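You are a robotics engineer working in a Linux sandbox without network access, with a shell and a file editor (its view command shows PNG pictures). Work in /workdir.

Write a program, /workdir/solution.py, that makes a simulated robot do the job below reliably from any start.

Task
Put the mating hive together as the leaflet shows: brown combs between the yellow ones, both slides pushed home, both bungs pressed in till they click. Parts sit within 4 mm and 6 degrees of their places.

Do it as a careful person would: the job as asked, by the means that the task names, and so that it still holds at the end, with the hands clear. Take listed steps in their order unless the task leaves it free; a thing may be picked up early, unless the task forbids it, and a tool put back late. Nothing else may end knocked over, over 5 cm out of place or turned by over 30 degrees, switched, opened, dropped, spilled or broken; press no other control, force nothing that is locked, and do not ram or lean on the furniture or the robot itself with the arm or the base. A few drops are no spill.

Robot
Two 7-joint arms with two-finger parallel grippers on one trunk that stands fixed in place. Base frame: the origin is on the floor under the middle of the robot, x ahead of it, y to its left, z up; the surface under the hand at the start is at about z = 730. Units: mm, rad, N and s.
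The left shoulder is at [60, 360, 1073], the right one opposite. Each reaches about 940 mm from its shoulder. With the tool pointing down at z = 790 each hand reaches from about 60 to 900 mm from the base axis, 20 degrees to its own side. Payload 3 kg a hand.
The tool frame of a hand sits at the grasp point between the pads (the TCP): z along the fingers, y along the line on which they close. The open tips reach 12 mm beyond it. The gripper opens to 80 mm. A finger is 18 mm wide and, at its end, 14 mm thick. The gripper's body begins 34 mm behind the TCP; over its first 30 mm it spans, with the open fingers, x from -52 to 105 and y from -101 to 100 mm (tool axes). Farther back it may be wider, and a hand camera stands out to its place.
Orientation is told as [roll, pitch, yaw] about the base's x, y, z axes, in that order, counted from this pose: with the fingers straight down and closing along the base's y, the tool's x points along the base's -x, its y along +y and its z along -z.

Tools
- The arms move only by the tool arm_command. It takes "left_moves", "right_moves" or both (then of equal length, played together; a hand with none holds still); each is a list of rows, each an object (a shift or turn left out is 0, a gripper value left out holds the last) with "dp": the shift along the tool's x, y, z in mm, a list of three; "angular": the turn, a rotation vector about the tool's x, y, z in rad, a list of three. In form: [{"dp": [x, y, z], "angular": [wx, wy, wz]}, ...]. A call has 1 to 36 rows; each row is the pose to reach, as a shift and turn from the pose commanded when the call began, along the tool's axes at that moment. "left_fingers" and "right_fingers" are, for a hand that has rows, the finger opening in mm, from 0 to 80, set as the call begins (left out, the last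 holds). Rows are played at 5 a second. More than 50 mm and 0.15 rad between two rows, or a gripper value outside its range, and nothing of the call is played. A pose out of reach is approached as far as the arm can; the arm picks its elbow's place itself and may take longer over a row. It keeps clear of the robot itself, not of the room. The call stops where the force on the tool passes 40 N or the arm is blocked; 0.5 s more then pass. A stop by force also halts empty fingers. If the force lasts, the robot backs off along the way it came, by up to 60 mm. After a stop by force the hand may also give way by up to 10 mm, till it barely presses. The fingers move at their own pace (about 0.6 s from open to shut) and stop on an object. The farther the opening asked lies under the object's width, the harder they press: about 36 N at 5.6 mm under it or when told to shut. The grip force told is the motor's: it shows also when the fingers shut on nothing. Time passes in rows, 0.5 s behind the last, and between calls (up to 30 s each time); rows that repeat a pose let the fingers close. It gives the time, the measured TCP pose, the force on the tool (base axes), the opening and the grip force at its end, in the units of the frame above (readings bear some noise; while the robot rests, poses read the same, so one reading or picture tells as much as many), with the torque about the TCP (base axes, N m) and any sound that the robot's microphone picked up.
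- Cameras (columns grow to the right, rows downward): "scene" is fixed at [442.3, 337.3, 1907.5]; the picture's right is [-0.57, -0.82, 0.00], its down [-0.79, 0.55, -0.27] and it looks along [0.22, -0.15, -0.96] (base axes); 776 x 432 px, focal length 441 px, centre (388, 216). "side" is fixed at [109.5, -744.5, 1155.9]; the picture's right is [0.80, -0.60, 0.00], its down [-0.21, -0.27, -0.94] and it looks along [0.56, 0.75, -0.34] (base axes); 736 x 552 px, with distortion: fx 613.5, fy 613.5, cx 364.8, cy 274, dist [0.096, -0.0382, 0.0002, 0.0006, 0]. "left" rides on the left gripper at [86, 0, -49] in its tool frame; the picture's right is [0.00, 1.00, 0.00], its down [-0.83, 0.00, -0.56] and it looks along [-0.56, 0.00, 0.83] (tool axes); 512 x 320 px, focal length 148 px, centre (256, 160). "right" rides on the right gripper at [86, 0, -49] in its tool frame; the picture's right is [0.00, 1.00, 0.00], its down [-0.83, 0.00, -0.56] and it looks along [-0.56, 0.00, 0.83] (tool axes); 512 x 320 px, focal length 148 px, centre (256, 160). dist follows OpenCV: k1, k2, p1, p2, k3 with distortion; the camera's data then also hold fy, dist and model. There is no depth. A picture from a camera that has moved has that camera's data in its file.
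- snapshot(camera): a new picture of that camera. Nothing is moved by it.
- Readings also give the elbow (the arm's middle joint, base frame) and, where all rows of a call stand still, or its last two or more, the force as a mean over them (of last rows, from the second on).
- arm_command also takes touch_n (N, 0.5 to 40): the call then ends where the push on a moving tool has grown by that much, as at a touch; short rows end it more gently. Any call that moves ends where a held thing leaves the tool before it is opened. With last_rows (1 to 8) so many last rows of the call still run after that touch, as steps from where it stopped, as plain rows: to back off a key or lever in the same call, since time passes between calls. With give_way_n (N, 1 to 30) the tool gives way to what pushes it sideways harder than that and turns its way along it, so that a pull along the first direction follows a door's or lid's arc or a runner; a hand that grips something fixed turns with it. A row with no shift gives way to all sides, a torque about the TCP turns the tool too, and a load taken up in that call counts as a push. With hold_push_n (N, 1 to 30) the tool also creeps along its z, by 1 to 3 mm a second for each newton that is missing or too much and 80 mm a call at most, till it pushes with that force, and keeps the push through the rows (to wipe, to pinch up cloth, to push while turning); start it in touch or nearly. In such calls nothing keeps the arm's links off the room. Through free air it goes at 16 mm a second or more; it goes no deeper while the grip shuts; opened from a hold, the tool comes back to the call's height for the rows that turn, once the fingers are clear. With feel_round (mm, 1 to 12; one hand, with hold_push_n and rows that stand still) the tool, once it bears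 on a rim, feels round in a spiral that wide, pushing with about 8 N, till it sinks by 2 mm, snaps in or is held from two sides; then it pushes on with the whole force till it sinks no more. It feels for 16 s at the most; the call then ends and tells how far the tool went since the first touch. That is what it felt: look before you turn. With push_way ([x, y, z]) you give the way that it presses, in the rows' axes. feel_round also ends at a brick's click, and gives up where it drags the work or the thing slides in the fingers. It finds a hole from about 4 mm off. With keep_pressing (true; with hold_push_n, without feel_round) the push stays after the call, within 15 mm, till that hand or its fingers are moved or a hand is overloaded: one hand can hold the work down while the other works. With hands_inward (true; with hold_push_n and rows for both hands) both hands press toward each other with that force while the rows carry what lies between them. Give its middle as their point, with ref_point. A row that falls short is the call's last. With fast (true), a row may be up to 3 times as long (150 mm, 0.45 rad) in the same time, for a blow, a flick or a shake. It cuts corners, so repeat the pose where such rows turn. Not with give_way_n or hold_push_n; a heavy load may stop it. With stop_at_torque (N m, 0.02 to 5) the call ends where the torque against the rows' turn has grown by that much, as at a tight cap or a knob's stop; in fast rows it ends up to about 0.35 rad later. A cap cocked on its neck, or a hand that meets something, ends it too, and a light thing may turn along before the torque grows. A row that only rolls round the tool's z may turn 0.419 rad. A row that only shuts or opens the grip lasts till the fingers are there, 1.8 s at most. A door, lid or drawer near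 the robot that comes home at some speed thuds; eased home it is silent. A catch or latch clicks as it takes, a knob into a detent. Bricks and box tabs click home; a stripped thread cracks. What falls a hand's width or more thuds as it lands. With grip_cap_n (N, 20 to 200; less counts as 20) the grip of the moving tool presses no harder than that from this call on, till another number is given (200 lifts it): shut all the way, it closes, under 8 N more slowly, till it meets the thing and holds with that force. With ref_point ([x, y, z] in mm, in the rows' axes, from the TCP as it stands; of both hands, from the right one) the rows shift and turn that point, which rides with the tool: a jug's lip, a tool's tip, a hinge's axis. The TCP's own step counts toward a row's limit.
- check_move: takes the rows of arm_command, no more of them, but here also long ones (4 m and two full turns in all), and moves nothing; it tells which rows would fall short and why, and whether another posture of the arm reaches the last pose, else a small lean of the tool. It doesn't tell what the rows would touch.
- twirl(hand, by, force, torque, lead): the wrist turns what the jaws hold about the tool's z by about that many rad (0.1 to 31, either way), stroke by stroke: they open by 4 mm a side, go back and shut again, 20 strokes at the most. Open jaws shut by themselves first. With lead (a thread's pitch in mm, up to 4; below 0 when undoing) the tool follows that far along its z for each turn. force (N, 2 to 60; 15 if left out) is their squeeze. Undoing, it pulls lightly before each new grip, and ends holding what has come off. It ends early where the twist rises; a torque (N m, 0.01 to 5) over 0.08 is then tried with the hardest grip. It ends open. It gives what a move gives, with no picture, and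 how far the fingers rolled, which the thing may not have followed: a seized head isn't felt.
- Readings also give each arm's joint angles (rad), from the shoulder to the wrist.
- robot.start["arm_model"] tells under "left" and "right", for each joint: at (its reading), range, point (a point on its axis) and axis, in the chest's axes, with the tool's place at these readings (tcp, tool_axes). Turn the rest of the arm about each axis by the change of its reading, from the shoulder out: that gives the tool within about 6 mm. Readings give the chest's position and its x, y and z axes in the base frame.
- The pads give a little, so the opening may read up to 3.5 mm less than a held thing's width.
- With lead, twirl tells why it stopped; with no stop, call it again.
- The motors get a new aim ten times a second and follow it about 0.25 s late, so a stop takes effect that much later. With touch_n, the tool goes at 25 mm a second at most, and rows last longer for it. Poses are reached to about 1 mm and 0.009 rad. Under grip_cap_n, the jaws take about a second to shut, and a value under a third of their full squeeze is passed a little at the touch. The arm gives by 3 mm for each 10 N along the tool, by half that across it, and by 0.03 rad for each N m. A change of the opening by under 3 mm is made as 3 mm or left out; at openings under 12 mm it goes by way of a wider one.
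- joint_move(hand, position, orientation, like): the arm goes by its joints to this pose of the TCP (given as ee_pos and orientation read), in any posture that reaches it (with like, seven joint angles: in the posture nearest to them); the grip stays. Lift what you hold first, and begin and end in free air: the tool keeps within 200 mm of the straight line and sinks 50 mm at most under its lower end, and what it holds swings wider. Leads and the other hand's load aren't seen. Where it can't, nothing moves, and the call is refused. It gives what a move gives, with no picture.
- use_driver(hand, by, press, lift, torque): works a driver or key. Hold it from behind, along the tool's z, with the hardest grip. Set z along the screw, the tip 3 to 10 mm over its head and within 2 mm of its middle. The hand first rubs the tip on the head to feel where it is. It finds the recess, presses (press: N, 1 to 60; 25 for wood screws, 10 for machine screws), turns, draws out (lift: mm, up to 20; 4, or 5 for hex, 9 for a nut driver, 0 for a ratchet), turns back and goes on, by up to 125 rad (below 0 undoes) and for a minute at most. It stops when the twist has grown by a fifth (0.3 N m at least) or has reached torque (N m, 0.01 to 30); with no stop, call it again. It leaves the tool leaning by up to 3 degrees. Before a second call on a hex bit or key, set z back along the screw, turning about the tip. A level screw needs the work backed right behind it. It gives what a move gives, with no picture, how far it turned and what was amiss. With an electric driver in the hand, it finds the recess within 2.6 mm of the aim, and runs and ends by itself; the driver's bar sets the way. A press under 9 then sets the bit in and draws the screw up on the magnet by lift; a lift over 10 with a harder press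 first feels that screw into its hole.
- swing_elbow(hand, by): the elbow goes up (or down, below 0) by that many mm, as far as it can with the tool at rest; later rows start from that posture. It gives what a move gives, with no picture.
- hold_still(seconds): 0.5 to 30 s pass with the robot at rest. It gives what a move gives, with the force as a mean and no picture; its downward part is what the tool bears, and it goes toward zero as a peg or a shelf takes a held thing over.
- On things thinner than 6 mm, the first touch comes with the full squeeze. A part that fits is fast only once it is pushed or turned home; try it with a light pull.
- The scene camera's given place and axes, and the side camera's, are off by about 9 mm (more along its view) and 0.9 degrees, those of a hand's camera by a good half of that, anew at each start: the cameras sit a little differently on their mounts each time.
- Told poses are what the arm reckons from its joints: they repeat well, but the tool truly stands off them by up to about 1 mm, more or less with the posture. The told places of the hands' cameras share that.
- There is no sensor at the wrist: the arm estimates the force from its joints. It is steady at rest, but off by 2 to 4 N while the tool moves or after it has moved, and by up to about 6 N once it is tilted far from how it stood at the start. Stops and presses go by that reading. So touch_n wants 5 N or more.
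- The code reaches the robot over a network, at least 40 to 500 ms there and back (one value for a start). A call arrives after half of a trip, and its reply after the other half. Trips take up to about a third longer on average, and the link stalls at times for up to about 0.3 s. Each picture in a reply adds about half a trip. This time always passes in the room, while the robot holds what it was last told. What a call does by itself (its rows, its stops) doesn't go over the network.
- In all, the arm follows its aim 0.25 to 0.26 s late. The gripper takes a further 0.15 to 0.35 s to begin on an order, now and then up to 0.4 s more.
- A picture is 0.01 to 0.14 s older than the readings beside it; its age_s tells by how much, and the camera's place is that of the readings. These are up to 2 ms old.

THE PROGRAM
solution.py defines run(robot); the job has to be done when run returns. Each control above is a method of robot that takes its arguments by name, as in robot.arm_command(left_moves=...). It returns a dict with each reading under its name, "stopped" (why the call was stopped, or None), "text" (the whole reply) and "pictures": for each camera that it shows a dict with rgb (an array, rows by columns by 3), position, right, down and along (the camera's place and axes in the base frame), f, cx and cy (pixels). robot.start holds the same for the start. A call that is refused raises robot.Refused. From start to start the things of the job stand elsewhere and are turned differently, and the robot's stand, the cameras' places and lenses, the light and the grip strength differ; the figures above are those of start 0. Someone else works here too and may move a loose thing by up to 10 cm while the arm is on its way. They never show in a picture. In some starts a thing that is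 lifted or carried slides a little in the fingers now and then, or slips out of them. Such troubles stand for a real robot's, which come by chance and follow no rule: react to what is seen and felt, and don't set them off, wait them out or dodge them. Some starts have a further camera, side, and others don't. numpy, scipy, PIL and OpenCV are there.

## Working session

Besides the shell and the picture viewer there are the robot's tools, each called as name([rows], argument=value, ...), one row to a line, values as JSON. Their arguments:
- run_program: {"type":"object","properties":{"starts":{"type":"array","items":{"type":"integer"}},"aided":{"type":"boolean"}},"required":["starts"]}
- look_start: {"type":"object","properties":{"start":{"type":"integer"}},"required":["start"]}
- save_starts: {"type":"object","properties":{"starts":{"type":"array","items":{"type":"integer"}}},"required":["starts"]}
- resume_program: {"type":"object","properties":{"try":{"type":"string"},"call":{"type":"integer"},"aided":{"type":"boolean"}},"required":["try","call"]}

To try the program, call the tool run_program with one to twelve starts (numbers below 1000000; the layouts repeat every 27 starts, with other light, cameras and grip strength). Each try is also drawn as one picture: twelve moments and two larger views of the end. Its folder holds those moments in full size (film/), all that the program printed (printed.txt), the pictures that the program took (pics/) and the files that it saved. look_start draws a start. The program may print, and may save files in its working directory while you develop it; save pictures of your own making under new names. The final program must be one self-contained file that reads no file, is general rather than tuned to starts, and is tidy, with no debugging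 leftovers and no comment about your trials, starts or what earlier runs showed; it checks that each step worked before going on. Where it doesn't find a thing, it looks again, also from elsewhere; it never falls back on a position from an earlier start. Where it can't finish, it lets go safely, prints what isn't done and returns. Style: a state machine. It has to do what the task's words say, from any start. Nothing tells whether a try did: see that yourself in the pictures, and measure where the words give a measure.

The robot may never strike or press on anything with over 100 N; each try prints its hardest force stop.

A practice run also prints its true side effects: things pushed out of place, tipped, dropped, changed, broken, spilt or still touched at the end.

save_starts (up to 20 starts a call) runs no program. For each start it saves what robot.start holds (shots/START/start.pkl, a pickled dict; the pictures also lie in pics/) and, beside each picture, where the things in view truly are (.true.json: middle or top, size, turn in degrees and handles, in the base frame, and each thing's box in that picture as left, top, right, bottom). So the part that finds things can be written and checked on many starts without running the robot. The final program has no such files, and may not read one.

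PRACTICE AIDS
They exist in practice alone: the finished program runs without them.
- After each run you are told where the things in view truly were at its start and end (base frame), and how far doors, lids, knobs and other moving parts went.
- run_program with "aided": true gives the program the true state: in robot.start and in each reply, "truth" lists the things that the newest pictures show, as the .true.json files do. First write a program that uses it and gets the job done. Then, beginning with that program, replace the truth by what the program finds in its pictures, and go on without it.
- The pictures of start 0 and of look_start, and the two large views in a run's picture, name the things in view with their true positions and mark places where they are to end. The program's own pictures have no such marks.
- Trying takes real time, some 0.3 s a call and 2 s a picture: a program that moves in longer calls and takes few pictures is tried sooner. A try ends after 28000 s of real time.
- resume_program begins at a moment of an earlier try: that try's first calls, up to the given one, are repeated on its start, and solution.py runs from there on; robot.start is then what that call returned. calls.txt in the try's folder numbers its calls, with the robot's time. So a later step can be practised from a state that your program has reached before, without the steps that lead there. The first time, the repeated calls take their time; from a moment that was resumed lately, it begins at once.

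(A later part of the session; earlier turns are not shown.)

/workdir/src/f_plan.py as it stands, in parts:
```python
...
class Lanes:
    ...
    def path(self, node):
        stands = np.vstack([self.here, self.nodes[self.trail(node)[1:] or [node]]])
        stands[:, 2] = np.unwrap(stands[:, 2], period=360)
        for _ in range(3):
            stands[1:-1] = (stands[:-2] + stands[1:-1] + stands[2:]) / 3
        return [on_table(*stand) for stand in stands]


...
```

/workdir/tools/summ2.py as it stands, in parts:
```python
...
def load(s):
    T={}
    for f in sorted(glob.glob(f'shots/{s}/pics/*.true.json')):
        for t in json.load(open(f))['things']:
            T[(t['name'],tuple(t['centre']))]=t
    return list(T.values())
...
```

run_program(starts=[353,354,355,356,357,358,359,360,361,362,363,364])

```text
start 353: the program ran to its end; ended at 1011 s after 505 calls; force stops 0; side effects: none; picture: runs/067_start353/film.png
truly, at the start (base frame, mm): hive body middle [830.0, 67.0, 792.0], turned 83.0 degrees; floor slide middle [625.0, 61.0, 740.0], turned 90.0 degrees; entrance slide middle [644.0, -182.0, 772.0], turned -93.0 degrees; queen grid middle [641.0, -246.0, 788.0], turned -93.0 degrees; syrup feeder middle [617.0, -323.0, 779.0], turned -75.0 degrees; foundation frame middle [632.0, 296.0, 794.0], turned -92.0 degrees; comb frame middle [637.0, 416.0, 794.0], turned -92.0 degrees; comb frame middle [633.0, 336.0, 794.0], turned -92.0 degrees; comb frame middle [630.0, 256.0, 794.0], turned -92.0 degrees; foundation frame middle [635.0, 376.0, 794.0], turned -92.0 degrees; crown board middle [816.0, 449.0, 743.0], turned 84.0 degrees; hive roof middle [922.0, -360.0, 775.0], turned -155.0 degrees; cork bung middle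 [606.0, -467.0, 741.0], turned 104.0 degrees; cork bung middle [692.0, -422.0, 741.0], turned 18.0 degrees; frame rack middle [633.0, 336.0, 783.0], turned -92.0 degrees; slotted block middle [642.0, -219.0, 743.0], turned -93.0 degrees
truly, at the end (base frame, mm): hive body middle [731.0, 6.0, 792.0], turned -90.0 degrees; floor slide middle [710.0, -13.0, 748.0], turned -90.0 degrees; entrance slide middle [732.0, 138.0, 785.0], turned -90.0 degrees; queen grid middle [732.0, -73.0, 800.0], turned -90.0 degrees; syrup feeder middle [731.0, -109.0, 797.0], turned -90.0 degrees; foundation frame middle [732.0, 92.0, 805.0], turned -90.0 degrees; comb frame middle [731.0, 21.0, 805.0], turned -90.0 degrees; comb frame middle [730.0, 56.0, 805.0], turned -90.0 degrees; comb frame middle [732.0, -14.0, 805.0], turned -90.0 degrees; foundation frame middle [732.0, -49.0, 805.0], turned 90.0 degrees; crown board middle [731.0, -13.0, 868.0], turned 90.0 degrees; hive roof middle [732.0, -12.0, 886.0], turned -90.0 degrees; cork bung middle [731.0, -93.0, 867.0], turned 133.0 degrees; frame rack middle [633.0, 335.0, 783.0], turned -92.0 degrees; slotted block middle [642.0, -218.0, 743.0], turned -93.0 degrees
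yellow frame by the entrance: the left arm stopped: stopped in row 9 (left hand): the held thing left the tool; the commanded pose is now the measured one

start 354: the program ran to its end; ended at 1043 s after 485 calls; force stops 0; side effects: none; picture: runs/067_start354/film.png
truly, at the start (base frame, mm): hive body middle [832.0, 29.0, 792.0], turned 86.0 degrees; floor slide middle [646.0, 17.0, 740.0], turned -84.0 degrees; entrance slide middle [623.0, -206.0, 751.0], turned 83.0 degrees; queen grid middle [597.0, -272.0, 788.0], turned -93.0 degrees; syrup feeder middle [669.0, -558.0, 779.0], turned -104.0 degrees; foundation frame middle [637.0, 258.0, 794.0], turned -89.0 degrees; comb frame middle [636.0, 378.0, 794.0], turned -89.0 degrees; comb frame middle [637.0, 298.0, 794.0], turned -89.0 degrees; comb frame middle [638.0, 218.0, 794.0], turned -89.0 degrees; foundation frame middle [636.0, 338.0, 794.0], turned -89.0 degrees; crown board middle [818.0, 366.0, 743.0], turned -91.0 degrees; hive roof middle [893.0, -363.0, 775.0], turned 115.0 degrees; cork bung middle [624.0, -335.0, 741.0], turned 63.0 degrees; cork bung middle [556.0, -365.0, 741.0], turned -7.0 degrees; frame rack middle [637.0, 298.0, 783.0], turned -89.0 degrees; slotted block middle [599.0, -245.0, 743.0], turned -93.0 degrees
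truly, at the end (base frame, mm): hive body middle [732.0, 2.0, 792.0], turned -89.0 degrees; floor slide middle [709.0, -16.0, 748.0], turned -89.0 degrees; entrance slide middle [731.0, 135.0, 785.0], turned -89.0 degrees; queen grid middle [734.0, -75.0, 800.0], turned -89.0 degrees; syrup feeder middle [732.0, -112.0, 797.0], turned -90.0 degrees; foundation frame middle [731.0, 88.0, 805.0], turned -89.0 degrees; comb frame middle [732.0, 18.0, 805.0], turned -89.0 degrees; comb frame middle [731.0, 53.0, 805.0], turned -89.0 degrees; comb frame middle [732.0, -18.0, 805.0], turned -89.0 degrees; foundation frame middle [733.0, -52.0, 805.0], turned 91.0 degrees; crown board middle [731.0, -15.0, 868.0], turned -90.0 degrees; hive roof middle [731.0, -16.0, 886.0], turned -90.0 degrees; cork bung middle [731.0, 65.0, 866.0], turned 123.0 degrees; cork bung middle [731.0, -95.0, 866.0], turned 23.0 degrees; frame rack middle [637.0, 298.0, 783.0], turned -89.0 degrees; slotted block middle [599.0, -244.0, 743.0], turned -93.0 degrees
brown comb 1: the left arm stopped: stopped in row 8 (left hand): the held thing left the tool; the commanded pose is now the measured one

start 355: the program ran to its end; ended at 835 s after 452 calls; force stops 1, the hardest at 40 N; side effects: none; picture: runs/067_start355/film.png
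truly, at the start (base frame, mm): hive body middle [828.0, 88.0, 792.0], turned -98.0 degrees; floor slide middle [634.0, 66.0, 740.0], turned -87.0 degrees; entrance slide middle [631.0, -127.0, 772.0], turned -98.0 degrees; queen grid middle [622.0, -190.0, 788.0], turned -98.0 degrees; syrup feeder middle [671.0, -263.0, 779.0], turned -83.0 degrees; foundation frame middle [646.0, 346.0, 794.0], turned -92.0 degrees; comb frame middle [649.0, 466.0, 794.0], turned -92.0 degrees; comb frame middle [647.0, 386.0, 794.0], turned -92.0 degrees; comb frame middle [645.0, 306.0, 794.0], turned -92.0 degrees; foundation frame middle [648.0, 426.0, 794.0], turned -92.0 degrees; crown board middle [840.0, 470.0, 743.0], turned -94.0 degrees; hive roof middle [852.0, -343.0, 775.0], turned -93.0 degrees; cork bung middle [574.0, -318.0, 741.0], turned 35.0 degrees; cork bung middle [682.0, -337.0, 741.0], turned -8.0 degrees; slotted block middle [626.0, -164.0, 743.0], turned -98.0 degrees; frame rack middle [647.0, 386.0, 783.0], turned -92.0 degrees
truly, at the end (base frame, mm): hive body middle [732.0, 48.0, 792.0], turned -95.0 degrees; floor slide middle [708.0, 31.0, 748.0], turned -95.0 degrees; entrance slide middle [744.0, 180.0, 785.0], turned -95.0 degrees; queen grid middle [726.0, -30.0, 800.0], turned -95.0 degrees; syrup feeder middle [722.0, -67.0, 797.0], turned -95.0 degrees; foundation frame middle [739.0, 133.0, 805.0], turned -95.0 degrees; comb frame middle [732.0, 63.0, 805.0], turned -95.0 degrees; comb frame middle [736.0, 97.0, 805.0], turned -95.0 degrees; comb frame middle [730.0, 28.0, 805.0], turned -95.0 degrees; foundation frame middle [726.0, -6.0, 805.0], turned -95.0 degrees; crown board middle [732.0, 30.0, 868.0], turned -95.0 degrees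; hive roof middle [731.0, 30.0, 886.0], turned -95.0 degrees; cork bung middle [725.0, -50.0, 867.0], turned 61.0 degrees; cork bung middle [738.0, 109.0, 866.0], turned -42.0 degrees; frame rack middle [647.0, 386.0, 783.0], turned -92.0 degrees; slotted block middle [626.0, -163.0, 743.0], turned -98.0 degrees
feeder: the right arm stopped: stopped in row 6 (right hand): the held thing left the tool; the commanded pose is now the measured one
brown comb 2: the rack isn't where it was
brown comb 2: the rack isn't where it was

start 356: the program ran to its end; ended at 1003 s after 523 calls; force stops 1, the hardest at 40 N; side effects: none; picture: runs/067_start356/film.png
truly, at the start (base frame, mm): hive body middle [924.0, -158.0, 792.0], turned 26.0 degrees; floor slide middle [637.0, -101.0, 740.0], turned -81.0 degrees; entrance slide middle [619.0, -269.0, 772.0], turned -105.0 degrees; queen grid middle [603.0, -331.0, 788.0], turned -105.0 degrees; syrup feeder middle [644.0, -429.0, 779.0], turned -88.0 degrees; foundation frame middle [627.0, 134.0, 794.0], turned -95.0 degrees; comb frame middle [636.0, 253.0, 794.0], turned -95.0 degrees; comb frame middle [630.0, 174.0, 794.0], turned -95.0 degrees; comb frame middle [624.0, 94.0, 794.0], turned -95.0 degrees; foundation frame middle [633.0, 213.0, 794.0], turned -95.0 degrees; crown board middle [799.0, 248.0, 743.0], turned -92.0 degrees; hive roof middle [865.0, -484.0, 775.0], turned -69.0 degrees; cork bung middle [593.0, -545.0, 741.0], turned -61.0 degrees; cork bung middle [667.0, -539.0, 741.0], turned 155.0 degrees; frame rack middle [630.0, 174.0, 783.0], turned -95.0 degrees; slotted block middle [609.0, -306.0, 743.0], turned -105.0 degrees
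truly, at the end (base frame, mm): hive body middle [754.0, -72.0, 792.0], turned -100.0 degrees; floor slide middle [730.0, -86.0, 748.0], turned -100.0 degrees; entrance slide middle [777.0, 58.0, 785.0], turned -100.0 degrees; queen grid middle [742.0, -150.0, 800.0], turned -100.0 degrees; syrup feeder middle [735.0, -186.0, 797.0], turned -100.0 degrees; foundation frame middle [769.0, 12.0, 805.0], turned -100.0 degrees; comb frame middle [756.0, -57.0, 805.0], turned -100.0 degrees; comb frame middle [762.0, -22.0, 805.0], turned -99.0 degrees; comb frame middle [750.0, -91.0, 805.0], turned -100.0 degrees; foundation frame middle [745.0, -126.0, 805.0], turned 80.0 degrees; crown board middle [753.0, -92.0, 868.0], turned -100.0 degrees; hive roof middle [752.0, -92.0, 886.0], turned -100.0 degrees; cork bung middle [740.0, -171.0, 867.0], turned -10.0 degrees; cork bung middle [767.0, -13.0, 866.0], turned -155.0 degrees; slotted block middle [609.0, -306.0, 743.0], turned -105.0 degrees; frame rack middle [630.0, 173.0, 783.0], turned -94.0 degrees
yellow frame by the grid: the body isn't where it was
crown board: the crown isn't where it was
crown board: the left arm stopped: stopped in row 5 (left hand): the held thing left the tool; the commanded pose is now the measured one

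start 357: the program ran to its end; ended at 797 s after 405 calls; force stops 0; side effects: none; picture: runs/067_start357/film.png
truly, at the start (base frame, mm): hive body middle [823.0, 14.0, 792.0], turned -95.0 degrees; floor slide middle [639.0, 45.0, 740.0], turned -86.0 degrees; entrance slide middle [620.0, -163.0, 772.0], turned -73.0 degrees; queen grid middle [639.0, -224.0, 788.0], turned -73.0 degrees; syrup feeder middle [646.0, -310.0, 779.0], turned -81.0 degrees; foundation frame middle [610.0, 287.0, 794.0], turned -84.0 degrees; comb frame middle [598.0, 406.0, 794.0], turned -84.0 degrees; comb frame middle [606.0, 327.0, 794.0], turned -84.0 degrees; comb frame middle [614.0, 247.0, 794.0], turned -84.0 degrees; foundation frame middle [602.0, 366.0, 794.0], turned -84.0 degrees; crown board middle [788.0, 348.0, 743.0], turned -91.0 degrees; hive roof middle [863.0, -359.0, 775.0], turned -113.0 degrees; cork bung middle [658.0, -485.0, 741.0], turned -32.0 degrees; cork bung middle [582.0, -381.0, 741.0], turned 66.0 degrees; frame rack middle [606.0, 327.0, 783.0], turned -84.0 degrees; slotted block middle [631.0, -199.0, 743.0], turned -73.0 degrees
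truly, at the end (base frame, mm): hive body middle [730.0, 36.0, 792.0], turned -90.0 degrees; floor slide middle [708.0, 18.0, 748.0], turned -90.0 degrees; entrance slide middle [731.0, 168.0, 785.0], turned -90.0 degrees; queen grid middle [731.0, -42.0, 800.0], turned -90.0 degrees; syrup feeder middle [730.0, -79.0, 797.0], turned -89.0 degrees; foundation frame middle [729.0, 121.0, 805.0], turned -90.0 degrees; comb frame middle [729.0, 52.0, 805.0], turned -90.0 degrees; comb frame middle [729.0, 86.0, 805.0], turned -90.0 degrees; comb frame middle [731.0, 17.0, 805.0], turned -90.0 degrees; foundation frame middle [730.0, -19.0, 805.0], turned -90.0 degrees; crown board middle [733.0, 18.0, 868.0], turned -90.0 degrees; hive roof middle [732.0, 18.0, 886.0], turned -90.0 degrees; cork bung middle [733.0, -62.0, 866.0], turned -2.0 degrees; cork bung middle [732.0, 98.0, 866.0], turned -174.0 degrees; frame rack middle [606.0, 327.0, 783.0], turned -84.0 degrees; slotted block middle [631.0, -198.0, 743.0], turned -73.0 degrees

start 358: the program ran to its end; ended at 973 s after 461 calls; force stops 1, the hardest at 42 N; side effects: none; picture: runs/067_start358/film.png
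truly, at the start (base frame, mm): hive body middle [851.0, 99.0, 792.0], turned 89.0 degrees; floor slide middle [635.0, 53.0, 740.0], turned -96.0 degrees; entrance slide middle [626.0, -103.0, 772.0], turned -75.0 degrees; queen grid middle [642.0, -165.0, 788.0], turned -75.0 degrees; syrup feeder middle [704.0, -432.0, 779.0], turned 78.0 degrees; foundation frame middle [614.0, 251.0, 794.0], turned -90.0 degrees; comb frame middle [613.0, 371.0, 794.0], turned -90.0 degrees; comb frame middle [613.0, 291.0, 794.0], turned -90.0 degrees; comb frame middle [614.0, 211.0, 794.0], turned -90.0 degrees; foundation frame middle [613.0, 331.0, 794.0], turned -90.0 degrees; crown board middle [823.0, 445.0, 743.0], turned 65.0 degrees; hive roof middle [922.0, -296.0, 775.0], turned -105.0 degrees; cork bung middle [591.0, -375.0, 741.0], turned -4.0 degrees; cork bung middle [623.0, -239.0, 741.0], turned 131.0 degrees; frame rack middle [613.0, 291.0, 783.0], turned -90.0 degrees; slotted block middle [635.0, -139.0, 743.0], turned -75.0 degrees
truly, at the end (base frame, mm): hive body middle [768.0, 26.0, 792.0], turned -80.0 degrees; floor slide middle [749.0, 5.0, 748.0], turned -80.0 degrees; entrance slide middle [744.0, 157.0, 785.0], turned -80.0 degrees; queen grid middle [782.0, -51.0, 800.0], turned -80.0 degrees; syrup feeder middle [789.0, -87.0, 797.0], turned 100.0 degrees; foundation frame middle [753.0, 110.0, 805.0], turned -80.0 degrees; comb frame middle [765.0, 41.0, 805.0], turned -80.0 degrees; comb frame middle [760.0, 76.0, 805.0], turned -80.0 degrees; comb frame middle [772.0, 7.0, 805.0], turned 100.0 degrees; foundation frame middle [778.0, -27.0, 805.0], turned 100.0 degrees; crown board middle [772.0, 9.0, 868.0], turned -79.0 degrees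; hive roof middle [772.0, 9.0, 886.0], turned -80.0 degrees; cork bung middle [757.0, 88.0, 866.0], turned -54.0 degrees; cork bung middle [787.0, -69.0, 867.0], turned 142.0 degrees; frame rack middle [613.0, 291.0, 783.0], turned -90.0 degrees; slotted block middle [635.0, -139.0, 743.0], turned -75.0 degrees
floor slide: the body isn't where it was

start 359: the program ran to its end; ended at 868 s after 431 calls; force stops 0; side effects: none; picture: runs/067_start359/film.png
truly, at the start (base frame, mm): hive body middle [847.0, -12.0, 792.0], turned -98.0 degrees; floor slide middle [623.0, -95.0, 740.0], turned -88.0 degrees; entrance slide middle [650.0, -249.0, 772.0], turned -92.0 degrees; queen grid middle [648.0, -313.0, 788.0], turned -92.0 degrees; syrup feeder middle [629.0, -399.0, 779.0], turned -91.0 degrees; foundation frame middle [609.0, 195.0, 794.0], turned -98.0 degrees; comb frame middle [626.0, 313.0, 794.0], turned -98.0 degrees; comb frame middle [614.0, 234.0, 794.0], turned -98.0 degrees; comb frame middle [603.0, 155.0, 794.0], turned -98.0 degrees; foundation frame middle [620.0, 274.0, 794.0], turned -98.0 degrees; crown board middle [835.0, 414.0, 743.0], turned 64.0 degrees; hive roof middle [863.0, -381.0, 775.0], turned -75.0 degrees; cork bung middle [620.0, -491.0, 741.0], turned -14.0 degrees; cork bung middle [694.0, -504.0, 741.0], turned -11.0 degrees; frame rack middle [614.0, 234.0, 783.0], turned -98.0 degrees; slotted block middle [649.0, -286.0, 743.0], turned -92.0 degrees
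truly, at the end (base frame, mm): hive body middle [742.0, -12.0, 792.0], turned -95.0 degrees; floor slide middle [719.0, -28.0, 748.0], turned -95.0 degrees; entrance slide middle [754.0, 120.0, 785.0], turned -95.0 degrees; queen grid middle [736.0, -90.0, 800.0], turned -95.0 degrees; syrup feeder middle [733.0, -127.0, 797.0], turned -95.0 degrees; foundation frame middle [750.0, 73.0, 805.0], turned -95.0 degrees; comb frame middle [743.0, 4.0, 805.0], turned -95.0 degrees; comb frame middle [746.0, 38.0, 805.0], turned -95.0 degrees; comb frame middle [740.0, -32.0, 805.0], turned -95.0 degrees; foundation frame middle [737.0, -67.0, 805.0], turned 85.0 degrees; crown board middle [741.0, -31.0, 868.0], turned 85.0 degrees; hive roof middle [741.0, -30.0, 886.0], turned -95.0 degrees; cork bung middle [735.0, -111.0, 866.0], turned 11.0 degrees; cork bung middle [748.0, 49.0, 867.0], turned 15.0 degrees; frame rack middle [614.0, 234.0, 783.0], turned -98.0 degrees; slotted block middle [649.0, -287.0, 743.0], turned -92.0 degrees
crown board: the crown isn't where it was
crown board: the crown isn't where it was

start 360: the program ran to its end; ended at 881 s after 444 calls; force stops 1, the hardest at 40 N; side effects: none; picture: runs/067_start360/film.png
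truly, at the start (base frame, mm): hive body middle [797.0, -114.0, 792.0], turned -91.0 degrees; floor slide middle [620.0, -109.0, 740.0], turned -87.0 degrees; entrance slide middle [643.0, -290.0, 772.0], turned -96.0 degrees; queen grid middle [637.0, -354.0, 788.0], turned -96.0 degrees; syrup feeder middle [597.0, -441.0, 779.0], turned -104.0 degrees; foundation frame middle [631.0, 213.0, 794.0], turned -79.0 degrees; comb frame middle [608.0, 331.0, 794.0], turned -79.0 degrees; comb frame middle [624.0, 252.0, 794.0], turned -79.0 degrees; comb frame middle [639.0, 174.0, 794.0], turned -79.0 degrees; foundation frame middle [616.0, 291.0, 794.0], turned -79.0 degrees; crown board middle [800.0, 263.0, 743.0], turned -89.0 degrees; hive roof middle [905.0, -436.0, 775.0], turned -90.0 degrees; cork bung middle [599.0, -559.0, 741.0], turned -66.0 degrees; cork bung middle [758.0, -546.0, 741.0], turned -24.0 degrees; frame rack middle [624.0, 252.0, 783.0], turned -79.0 degrees; slotted block middle [640.0, -327.0, 743.0], turned -96.0 degrees
truly, at the end (base frame, mm): hive body middle [730.0, -52.0, 792.0], turned -90.0 degrees; floor slide middle [709.0, -70.0, 748.0], turned -90.0 degrees; entrance slide middle [731.0, 80.0, 785.0], turned -90.0 degrees; queen grid middle [730.0, -131.0, 800.0], turned -90.0 degrees; syrup feeder middle [731.0, -168.0, 797.0], turned -90.0 degrees; foundation frame middle [730.0, 33.0, 805.0], turned -90.0 degrees; comb frame middle [731.0, -37.0, 805.0], turned -90.0 degrees; comb frame middle [731.0, -2.0, 805.0], turned -90.0 degrees; comb frame middle [731.0, -73.0, 805.0], turned -90.0 degrees; foundation frame middle [732.0, -107.0, 805.0], turned 90.0 degrees; crown board middle [731.0, -70.0, 868.0], turned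 -90.0 degrees; hive roof middle [730.0, -71.0, 886.0], turned -90.0 degrees; cork bung middle [731.0, -150.0, 866.0], turned -25.0 degrees; cork bung middle [731.0, 10.0, 866.0], turned 6.0 degrees; frame rack middle [623.0, 253.0, 783.0], turned -79.0 degrees; slotted block middle [640.0, -327.0, 743.0], turned -95.0 degrees
bung 2: the right arm stopped: stopped in row 13 (right hand): the held thing left the tool; the commanded pose is now the measured one

start 361: the program ran to its end; ended at 1482 s after 847 calls; force stops 0; side effects: none; picture: runs/067_start361/film.png
truly, at the start (base frame, mm): hive body middle [902.0, 12.0, 792.0], turned 168.0 degrees; floor slide middle [625.0, 98.0, 740.0], turned -85.0 degrees; entrance slide middle [637.0, -65.0, 772.0], turned -103.0 degrees; queen grid middle [623.0, -128.0, 788.0], turned -103.0 degrees; syrup feeder middle [580.0, -228.0, 779.0], turned -89.0 degrees; foundation frame middle [631.0, 314.0, 794.0], turned -94.0 degrees; comb frame middle [639.0, 434.0, 794.0], turned -94.0 degrees; comb frame middle [634.0, 354.0, 794.0], turned -94.0 degrees; comb frame middle [628.0, 275.0, 794.0], turned -94.0 degrees; foundation frame middle [636.0, 394.0, 794.0], turned -94.0 degrees; crown board middle [834.0, 383.0, 743.0], turned 92.0 degrees; hive roof middle [901.0, -316.0, 775.0], turned -24.0 degrees; cork bung middle [592.0, -314.0, 741.0], turned 9.0 degrees; cork bung middle [655.0, -310.0, 741.0], turned 36.0 degrees; frame rack middle [634.0, 354.0, 783.0], turned -94.0 degrees; slotted block middle [629.0, -102.0, 743.0], turned -103.0 degrees
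truly, at the end (base frame, mm): hive body middle [790.0, 15.0, 792.0], turned -85.0 degrees; floor slide middle [769.0, -5.0, 748.0], turned -85.0 degrees; entrance slide middle [778.0, 147.0, 785.0], turned -85.0 degrees; queen grid middle [798.0, -63.0, 800.0], turned -85.0 degrees; syrup feeder middle [800.0, -100.0, 797.0], turned 95.0 degrees; foundation frame middle [781.0, 100.0, 805.0], turned -85.0 degrees; comb frame middle [789.0, 29.0, 805.0], turned 95.0 degrees; comb frame middle [786.0, 65.0, 805.0], turned -85.0 degrees; comb frame middle [792.0, -5.0, 805.0], turned -85.0 degrees; foundation frame middle [795.0, -40.0, 805.0], turned -85.0 degrees; crown board middle [924.0, 391.0, 743.0], turned 97.0 degrees; hive roof middle [901.0, -316.0, 775.0], turned -24.0 degrees; cork bung middle [592.0, -314.0, 741.0], turned 9.0 degrees; cork bung middle [655.0, -325.0, 741.0], turned 35.0 degrees; frame rack middle [791.0, 341.0, 783.0], turned -83.0 degrees
feeder: the right arm stopped: stopped in row 11 (right hand): the held thing left the tool; the commanded pose is now the measured one
brown comb 1: the left arm stopped: stopped in row 7 (left hand): the held thing left the tool; the commanded pose is now the measured one
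brown comb 1: the left arm stopped: stopped in row 9 (left hand): the force on the tool changed by as much as was asked; the commanded pose now lies on the row's line, as far along as the tool got
brown comb 1: the rack isn't where it was
brown comb 1: the rack isn't where it was
brown comb 1: the rack isn't where it was
brown comb 1: the rack isn't where it was
brown comb 1: the rack isn't where it was
crown board: no way to do it
crown board: no way to do it
crown board: no way to do it
Not done: crown board
Not done: bung 1
Not done: bung 2
Not done: roof

start 362: the program ran to its end; ended at 838 s after 422 calls; force stops 0; side effects: none; picture: runs/067_start362/film.png
truly, at the start (base frame, mm): hive body middle [849.0, 59.0, 792.0], turned -79.0 degrees; floor slide middle [649.0, 51.0, 740.0], turned -92.0 degrees; entrance slide middle [652.0, -80.0, 745.0], turned 88.0 degrees; queen grid middle [661.0, -215.0, 788.0], turned -91.0 degrees; syrup feeder middle [653.0, -299.0, 779.0], turned -82.0 degrees; foundation frame middle [612.0, 288.0, 794.0], turned -101.0 degrees; comb frame middle [634.0, 406.0, 794.0], turned -101.0 degrees; comb frame middle [619.0, 327.0, 794.0], turned -101.0 degrees; comb frame middle [605.0, 248.0, 794.0], turned -101.0 degrees; foundation frame middle [627.0, 366.0, 794.0], turned -101.0 degrees; crown board middle [815.0, 386.0, 743.0], turned -98.0 degrees; hive roof middle [930.0, -300.0, 775.0], turned -169.0 degrees; cork bung middle [628.0, -428.0, 741.0], turned 15.0 degrees; cork bung middle [715.0, -369.0, 741.0], turned -21.0 degrees; frame rack middle [619.0, 327.0, 783.0], turned -101.0 degrees; slotted block middle [662.0, -188.0, 743.0], turned -91.0 degrees
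truly, at the end (base frame, mm): hive body middle [740.0, 27.0, 792.0], turned -89.0 degrees; floor slide middle [718.0, 8.0, 748.0], turned -89.0 degrees; entrance slide middle [738.0, 160.0, 785.0], turned -89.0 degrees; queen grid middle [741.0, -52.0, 800.0], turned -89.0 degrees; syrup feeder middle [743.0, -88.0, 797.0], turned -90.0 degrees; foundation frame middle [740.0, 112.0, 805.0], turned -89.0 degrees; comb frame middle [740.0, 41.0, 805.0], turned -89.0 degrees; comb frame middle [740.0, 77.0, 805.0], turned -89.0 degrees; comb frame middle [740.0, 6.0, 805.0], turned -89.0 degrees; foundation frame middle [741.0, -28.0, 805.0], turned 91.0 degrees; crown board middle [741.0, 8.0, 868.0], turned -90.0 degrees; hive roof middle [740.0, 8.0, 886.0], turned -89.0 degrees; cork bung middle [741.0, -72.0, 867.0], turned 46.0 degrees; frame rack middle [619.0, 327.0, 783.0], turned -101.0 degrees; slotted block middle [661.0, -189.0, 743.0], turned -90.0 degrees

start 363: the program ran to its end; ended at 1042 s after 478 calls; force stops 0; side effects: none; picture: runs/067_start363/film.png
truly, at the start (base frame, mm): hive body middle [828.0, -85.0, 792.0], turned -93.0 degrees; floor slide middle [629.0, -34.0, 740.0], turned -78.0 degrees; entrance slide middle [680.0, -240.0, 735.0], turned 112.0 degrees; queen grid middle [636.0, -349.0, 788.0], turned -102.0 degrees; syrup feeder middle [583.0, -424.0, 779.0], turned -86.0 degrees; foundation frame middle [621.0, 216.0, 794.0], turned -93.0 degrees; comb frame middle [629.0, 335.0, 794.0], turned -93.0 degrees; comb frame middle [624.0, 255.0, 794.0], turned -93.0 degrees; comb frame middle [619.0, 176.0, 794.0], turned -93.0 degrees; foundation frame middle [626.0, 295.0, 794.0],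 turned -93.0 degrees; crown board middle [820.0, 255.0, 743.0], turned -84.0 degrees; hive roof middle [864.0, -445.0, 775.0], turned -70.0 degrees; cork bung middle [587.0, -500.0, 741.0], turned 10.0 degrees; cork bung middle [673.0, -496.0, 741.0], turned -39.0 degrees; frame rack middle [624.0, 255.0, 783.0], turned -93.0 degrees; slotted block middle [641.0, -323.0, 743.0], turned -102.0 degrees
truly, at the end (base frame, mm): hive body middle [709.0, -34.0, 792.0], turned -85.0 degrees; floor slide middle [689.0, -55.0, 748.0], turned -85.0 degrees; entrance slide middle [698.0, 98.0, 785.0], turned -85.0 degrees; queen grid middle [717.0, -112.0, 800.0], turned -85.0 degrees; syrup feeder middle [719.0, -148.0, 797.0], turned -85.0 degrees; foundation frame middle [703.0, 51.0, 805.0], turned -85.0 degrees; comb frame middle [707.0, -19.0, 805.0], turned -85.0 degrees; comb frame middle [705.0, 16.0, 805.0], turned -85.0 degrees; comb frame middle [712.0, -54.0, 805.0], turned -85.0 degrees; foundation frame middle [715.0, -89.0, 805.0], turned 95.0 degrees; crown board middle [713.0, -53.0, 868.0], turned -85.0 degrees; hive roof middle [712.0, -52.0, 886.0], turned -85.0 degrees; cork bung middle [706.0, 27.0, 866.0], turned -3.0 degrees; frame rack middle [624.0, 255.0, 783.0], turned -93.0 degrees; slotted block middle [641.0, -322.0, 743.0], turned -102.0 degrees
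floor slide: the floor isn't where it was
entrance slide: the left arm stopped: stopped in row 14 (left hand): the held thing left the tool; the commanded pose is now the measured one

start 364: the program ran to its end; ended at 805 s after 397 calls; force stops 0; side effects: none; picture: runs/067_start364/film.png
truly, at the start (base frame, mm): hive body middle [831.0, 77.0, 792.0], turned -94.0 degrees; floor slide middle [623.0, 78.0, 740.0], turned -95.0 degrees; entrance slide middle [650.0, -102.0, 772.0], turned -83.0 degrees; queen grid middle [658.0, -166.0, 788.0], turned -83.0 degrees; syrup feeder middle [624.0, -265.0, 779.0], turned -67.0 degrees; foundation frame middle [635.0, 351.0, 794.0], turned -98.0 degrees; comb frame middle [652.0, 470.0, 794.0], turned -98.0 degrees; comb frame middle [641.0, 390.0, 794.0], turned -98.0 degrees; comb frame middle [629.0, 311.0, 794.0], turned -98.0 degrees; foundation frame middle [646.0, 430.0, 794.0], turned -98.0 degrees; crown board middle [839.0, 405.0, 743.0], turned -95.0 degrees; hive roof middle [905.0, -295.0, 775.0], turned -81.0 degrees; cork bung middle [619.0, -432.0, 741.0], turned -111.0 degrees; cork bung middle [688.0, -375.0, 741.0], turned -39.0 degrees; slotted block middle [655.0, -139.0, 743.0], turned -83.0 degrees; frame rack middle [641.0, 390.0, 783.0], turned -98.0 degrees
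truly, at the end (base frame, mm): hive body middle [731.0, 86.0, 792.0], turned -90.0 degrees; floor slide middle [709.0, 68.0, 748.0], turned -90.0 degrees; entrance slide middle [731.0, 218.0, 785.0], turned -90.0 degrees; queen grid middle [731.0, 7.0, 800.0], turned -90.0 degrees; syrup feeder middle [731.0, -29.0, 797.0], turned -90.0 degrees; foundation frame middle [730.0, 171.0, 805.0], turned -90.0 degrees; comb frame middle [730.0, 101.0, 805.0], turned -90.0 degrees; comb frame middle [730.0, 136.0, 805.0], turned -90.0 degrees; comb frame middle [730.0, 66.0, 805.0], turned -90.0 degrees; foundation frame middle [730.0, 31.0, 805.0], turned -90.0 degrees; crown board middle [730.0, 67.0, 868.0], turned -90.0 degrees; hive roof middle [732.0, 67.0, 886.0], turned -90.0 degrees; cork bung middle [730.0, -13.0, 866.0], turned -82.0 degrees; cork bung middle [730.0, 147.0, 866.0], turned 51.0 degrees; frame rack middle [641.0, 390.0, 783.0], turned -98.0 degrees; slotted block middle [655.0, -139.0, 743.0], turned -83.0 degrees
```

View /workdir/runs/067_start361/film.png

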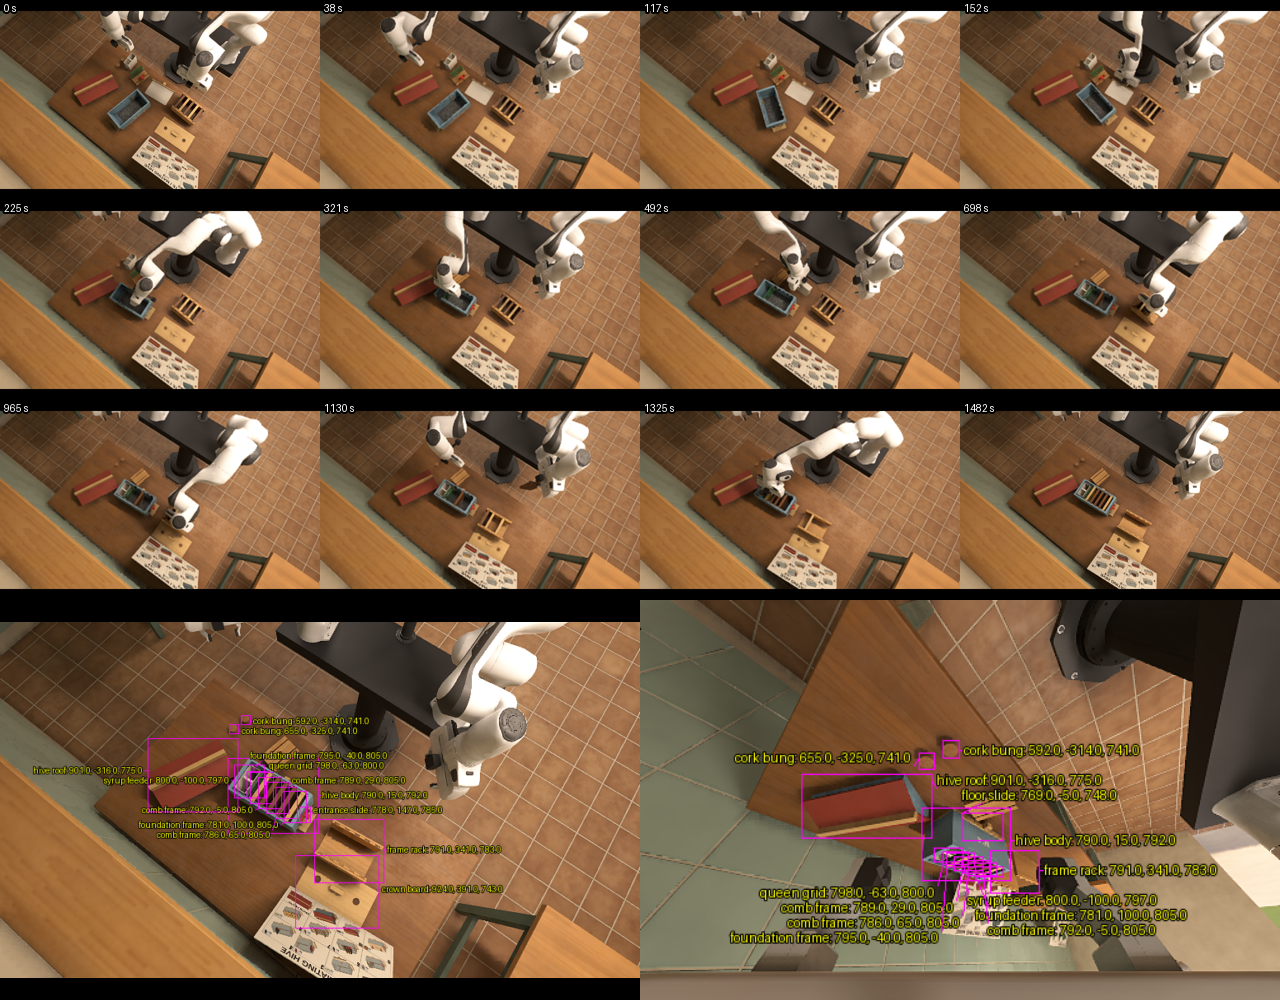

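View /workdir/runs/067_start363/film.png

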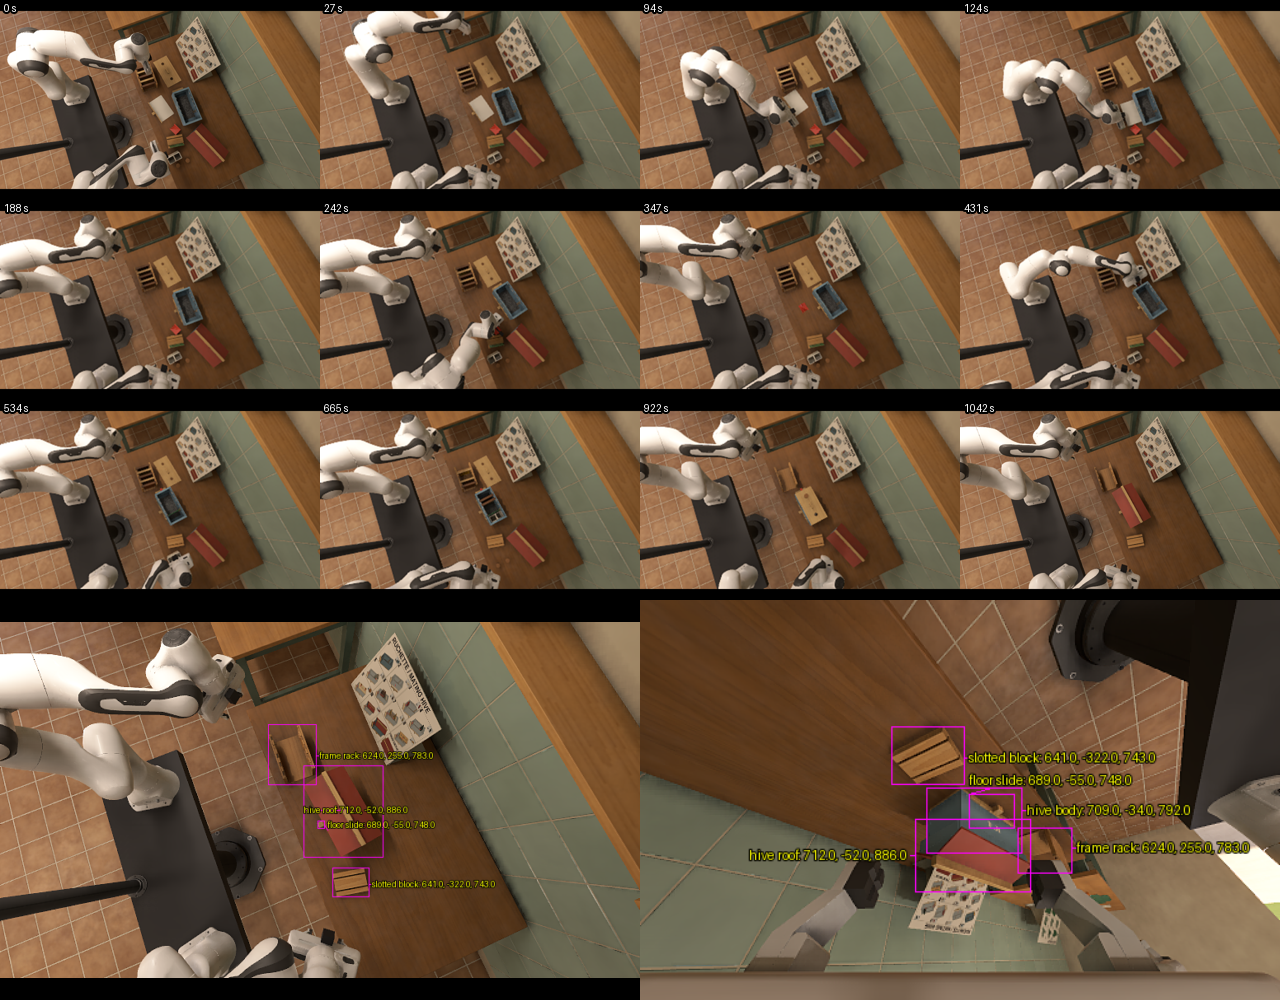

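```bash
cd /workdir; ls runs/067_start361 runs/067_start361/film | head -40; ls runs/067_start361/pics | wc -l; ls runs/067_start362/pics | tail -24 | tr '\n' ' '
```

```text
runs/067_start361:
calls.txt
film
film.png
pics
printed.txt
solution.py

runs/067_start361/film:
00_0s.png
01_38s.png
02_117s.png
03_152s.png
04_225s.png
05_321s.png
06_492s.png
07_698s.png
08_965s.png
09_1130s.png
10_1325s.png
11_1482s.png
830
447_left.json 447_left.png 448_right.json 448_right.png 450_left.json 450_left.png 451_right.json 451_right.png 453_left.json 453_left.png 454_right.json 454_right.png 457_left.json 457_left.png 458_right.json 458_right.png 462_left.json 462_left.png 463_right.json 463_right.png 465_left.json 465_left.png 466_right.json 466_right.png 
```

```bash
cd /workdir && cat > /tmp/v8.py <<'E'
import glob,json,cv2,numpy as np,os
d='runs/067_start361'
calls={int(l.split()[0]):float(l.split()[1]) for l in open(d+'/calls.txt')}
F=sorted(glob.glob(d+'/pics/*_left.png'),key=lambda f:int(os.path.basename(f).split('_')[0]))
print(json.load(open(F[100].replace('.png','.json'))))
out=[]
for f in F:
    n=int(os.path.basename(f).split('_')[0]);j=json.load(open(f.replace('.png','.json')))
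    out.append((n,np.round(j['position']).astype(int).tolist()))
print(' '.join('%d%s'%(n,str(p).replace(' ','')) for n,p in out if 230<n<800))
E
timeout 30 python /tmp/v8.py; awk '$2>690 && $2<720' runs/067_start361/calls.txt | head -3;  awk '$2>960 && $2<980' runs/067_start361/calls.txt | head -3; awk '$2>1320 && $2<1340' runs/067_start361/calls.txt | head -3
```

```text
{'position': [638.8, 346.5, 920.5], 'right': [0.0365, 0.9993, -0.0053], 'down': [0.9032, -0.0307, 0.428], 'along': [0.4276, -0.0204, -0.9037], 'f': 148.0, 'cx': 256.0, 'cy': 160.0, 'age_s': 0.028}
236[428,472,1086] 244[428,472,1086] 251[428,472,1086] 256[601,67,1000] 259[602,67,958] 265[591,219,834] 271[590,222,869] 276[429,473,1086] 284[428,473,1086] 288[428,473,1086] 291[428,473,1086] 298[428,473,1086] 302[563,440,974] 305[560,440,931] 312[864,38,1030] 316[869,38,932] 319[869,37,932] 322[869,36,916] 327[869,36,959] 332[556,360,972] 335[556,360,930] 343[571,188,1056] 345[460,389,1056] 347[636,533,1055] 349[810,385,1055] 352[557,362,971] 355[556,361,928] 361[862,72,1031] 368[560,362,1028] 373[563,360,925] 376[564,360,921] 379[568,361,921] 383[571,362,919] 386[575,362,921] 389[577,362,921] 392[580,362,922] 396[582,362,920] 399[584,361,922] 402[586,362,922] 405[586,362,921] 409[587,362,919] 412[591,364,921] 415[594,364,921] 419[597,364,922] 423[602,365,919] 426[605,363,922] 429[608,362,922] 432[611,363,922] 436[614,360,919] 439[615,362,921] 442[616,360,921] 445[617,359,921] 449[618,359,919] 452[620,356,921] 455[623,355,922] 458[624,354,922] 462[627,353,920] 465[632,352,921] 469[638,356,922] 472[638,355,922] 490[642,381,1024] 493[642,381,1024] 511[640,351,1028] 515[639,348,926] 519[639,346,920] 522[641,348,925] 526[640,348,922] 529[640,348,925] 533[639,347,921] 536[646,347,927] 539[649,346,927] 542[651,346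,927] 546[653,346,923] 549[658,345,929] 552[659,344,929] 555[660,344,929] 559[662,344,926] 562[664,345,928] 565[667,345,929] 569[670,343,928] 573[674,342,927] 576[674,338,929] 580[674,338,925] 583[680,338,930] 586[682,337,930] 589[685,335,930] 593[687,334,927] 596[691,336,929] 599[693,337,930] 602[695,336,930] 606[698,337,928] 609[698,337,928] 627[700,337,1033] 631[703,336,934] 635[703,336,930] 638[705,336,931] 641[706,336,932] 644[706,336,932] 648[707,335,930] 651[708,335,932] 655[709,336,930] 658[712,334,932] 661[714,333,932] 665[717,333,933] 669[720,331,929] 672[720,331,929] 688[430,474,1127] 706[719,331,1035] 710[724,332,936] 714[723,331,932] 717[725,332,934] 721[726,332,932] 724[727,333,935] 727[728,333,935] 730[729,333,934] 734[731,334,932] 737[733,331,934] 741[733,331,934] 745[734,330,932] 748[734,330,933] 752[732,331,932] 755[732,332,933] 758[731,331,934] 761[731,332,935] 765[729,332,938] 768[728,333,937] 771[728,333,926] 776[721,332,975] 779[865,347,976] 782[867,348,934] 787[860,73,1030] 791[861,72,935] 794[860,71,919]
311 697.8 s arm_command
312 697.9 s snapshot
313 698.0 s snapshot
515 960.1 s snapshot
516 961.5 s arm_command
517 961.5 s snapshot
785 1324.6 s arm_command
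786 1325.6 s arm_command
787 1325.7 s snapshot
```

```bash
cd /workdir && cat > /tmp/v9.py <<'E'
import cv2,numpy as np
d='runs/067_start361/pics/%03d_left.png'
ims=[]
for n in (345,347,352,355,368,373,386,432,472,609,748,776):
    im=cv2.imread(d%n);cv2.putText(im,str(n),(5,20),0,.7,(0,255,255),2);ims.append(im)
cv2.imwrite('/tmp/a.png',np.vstack([np.hstack(ims[i:i+3]) for i in (0,3,6,9)]))
E
timeout 30 python /tmp/v9.py; grep -n "def present_place" -A16 src/f_plan.py; grep -n "^class Place" -A32 src/f_plan.py
```

```text
60:def present_place(thing):
61-    """The place in which a thing stands, for putting it back."""
62-    if not thing.host:
63-        return Place(None, thing.pose)
64-    return Place(thing.host, inverse(thing.host.pose) @ thing.pose, *SLOT_WAYS[thing.host.kind])
65-
66-
67-def pinch(x, y, tip, yaw, tilt):
68-    """The tool pose that has the fingers' lowest corner at that height."""
69-    angle = np.radians(tilt)
70-    return tool_pose(x, y, tip + 12.6 * np.cos(angle) + 9.5 * abs(np.sin(angle)), yaw, tilt)
71-
72-
73-def poking(point, way, tool):
74-    """The pose, turned like tool, at which shut fingertips that come that way touch the point."""
75-    edge = apply(tool, [9.5 * np.clip(10 * tool[:3, 0] @ way, -1, 1), 0, 12])
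76-    return shift(*(point - edge)) @ tool
39:class Place:
40-    """Where a thing is to go: a pose on a host (or on the bench), and the way in as shifts from it.
41-
42-    A plain number stands for a shift outward.  The catches are the stretches on which the thing could snag.
43-    A thing that is let go leaning tips into the settled pose."""
44-
45-    def __init__(self, host, pose, way=(10, 0), catches=(), outward=UP, settled=None):
46-        self.host, self.pose, self.catches = host, pose, catches
47-        self.settled = pose if settled is None else settled
48-        self.outward = np.array(outward, float)
49-        self.way = [self.outward * offset if np.isscalar(offset) else np.array(offset, float) for offset in way]
50-
51-    def at(self, offset=(0, 0, 0)):
52-        return (self.host.pose if self.host else np.eye(4)) @ shift(*offset) @ self.pose
53-
54-    def miss(self, pose):
55-        """How far out of this place a thing at that pose is, and how far to the side of the way in."""
56-        offset = (self.host.pose[:3, :3].T if self.host else np.eye(3)) @ (pose - self.at())[:3, 3]
57-        return offset @ self.outward, offset - offset @ self.outward * self.outward
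58-
59-
60-def present_place(thing):
61-    """The place in which a thing stands, for putting it back."""
62-    if not thing.host:
63-        return Place(None, thing.pose)
64-    return Place(thing.host, inverse(thing.host.pose) @ thing.pose, *SLOT_WAYS[thing.host.kind])
65-
66-
67-def pinch(x, y, tip, yaw, tilt):
68-    """The tool pose that has the fingers' lowest corner at that height."""
69-    angle = np.radians(tilt)
70-    return tool_pose(x, y, tip + 12.6 * np.cos(angle) + 9.5 * abs(np.sin(angle)), yaw, tilt)
71-
```

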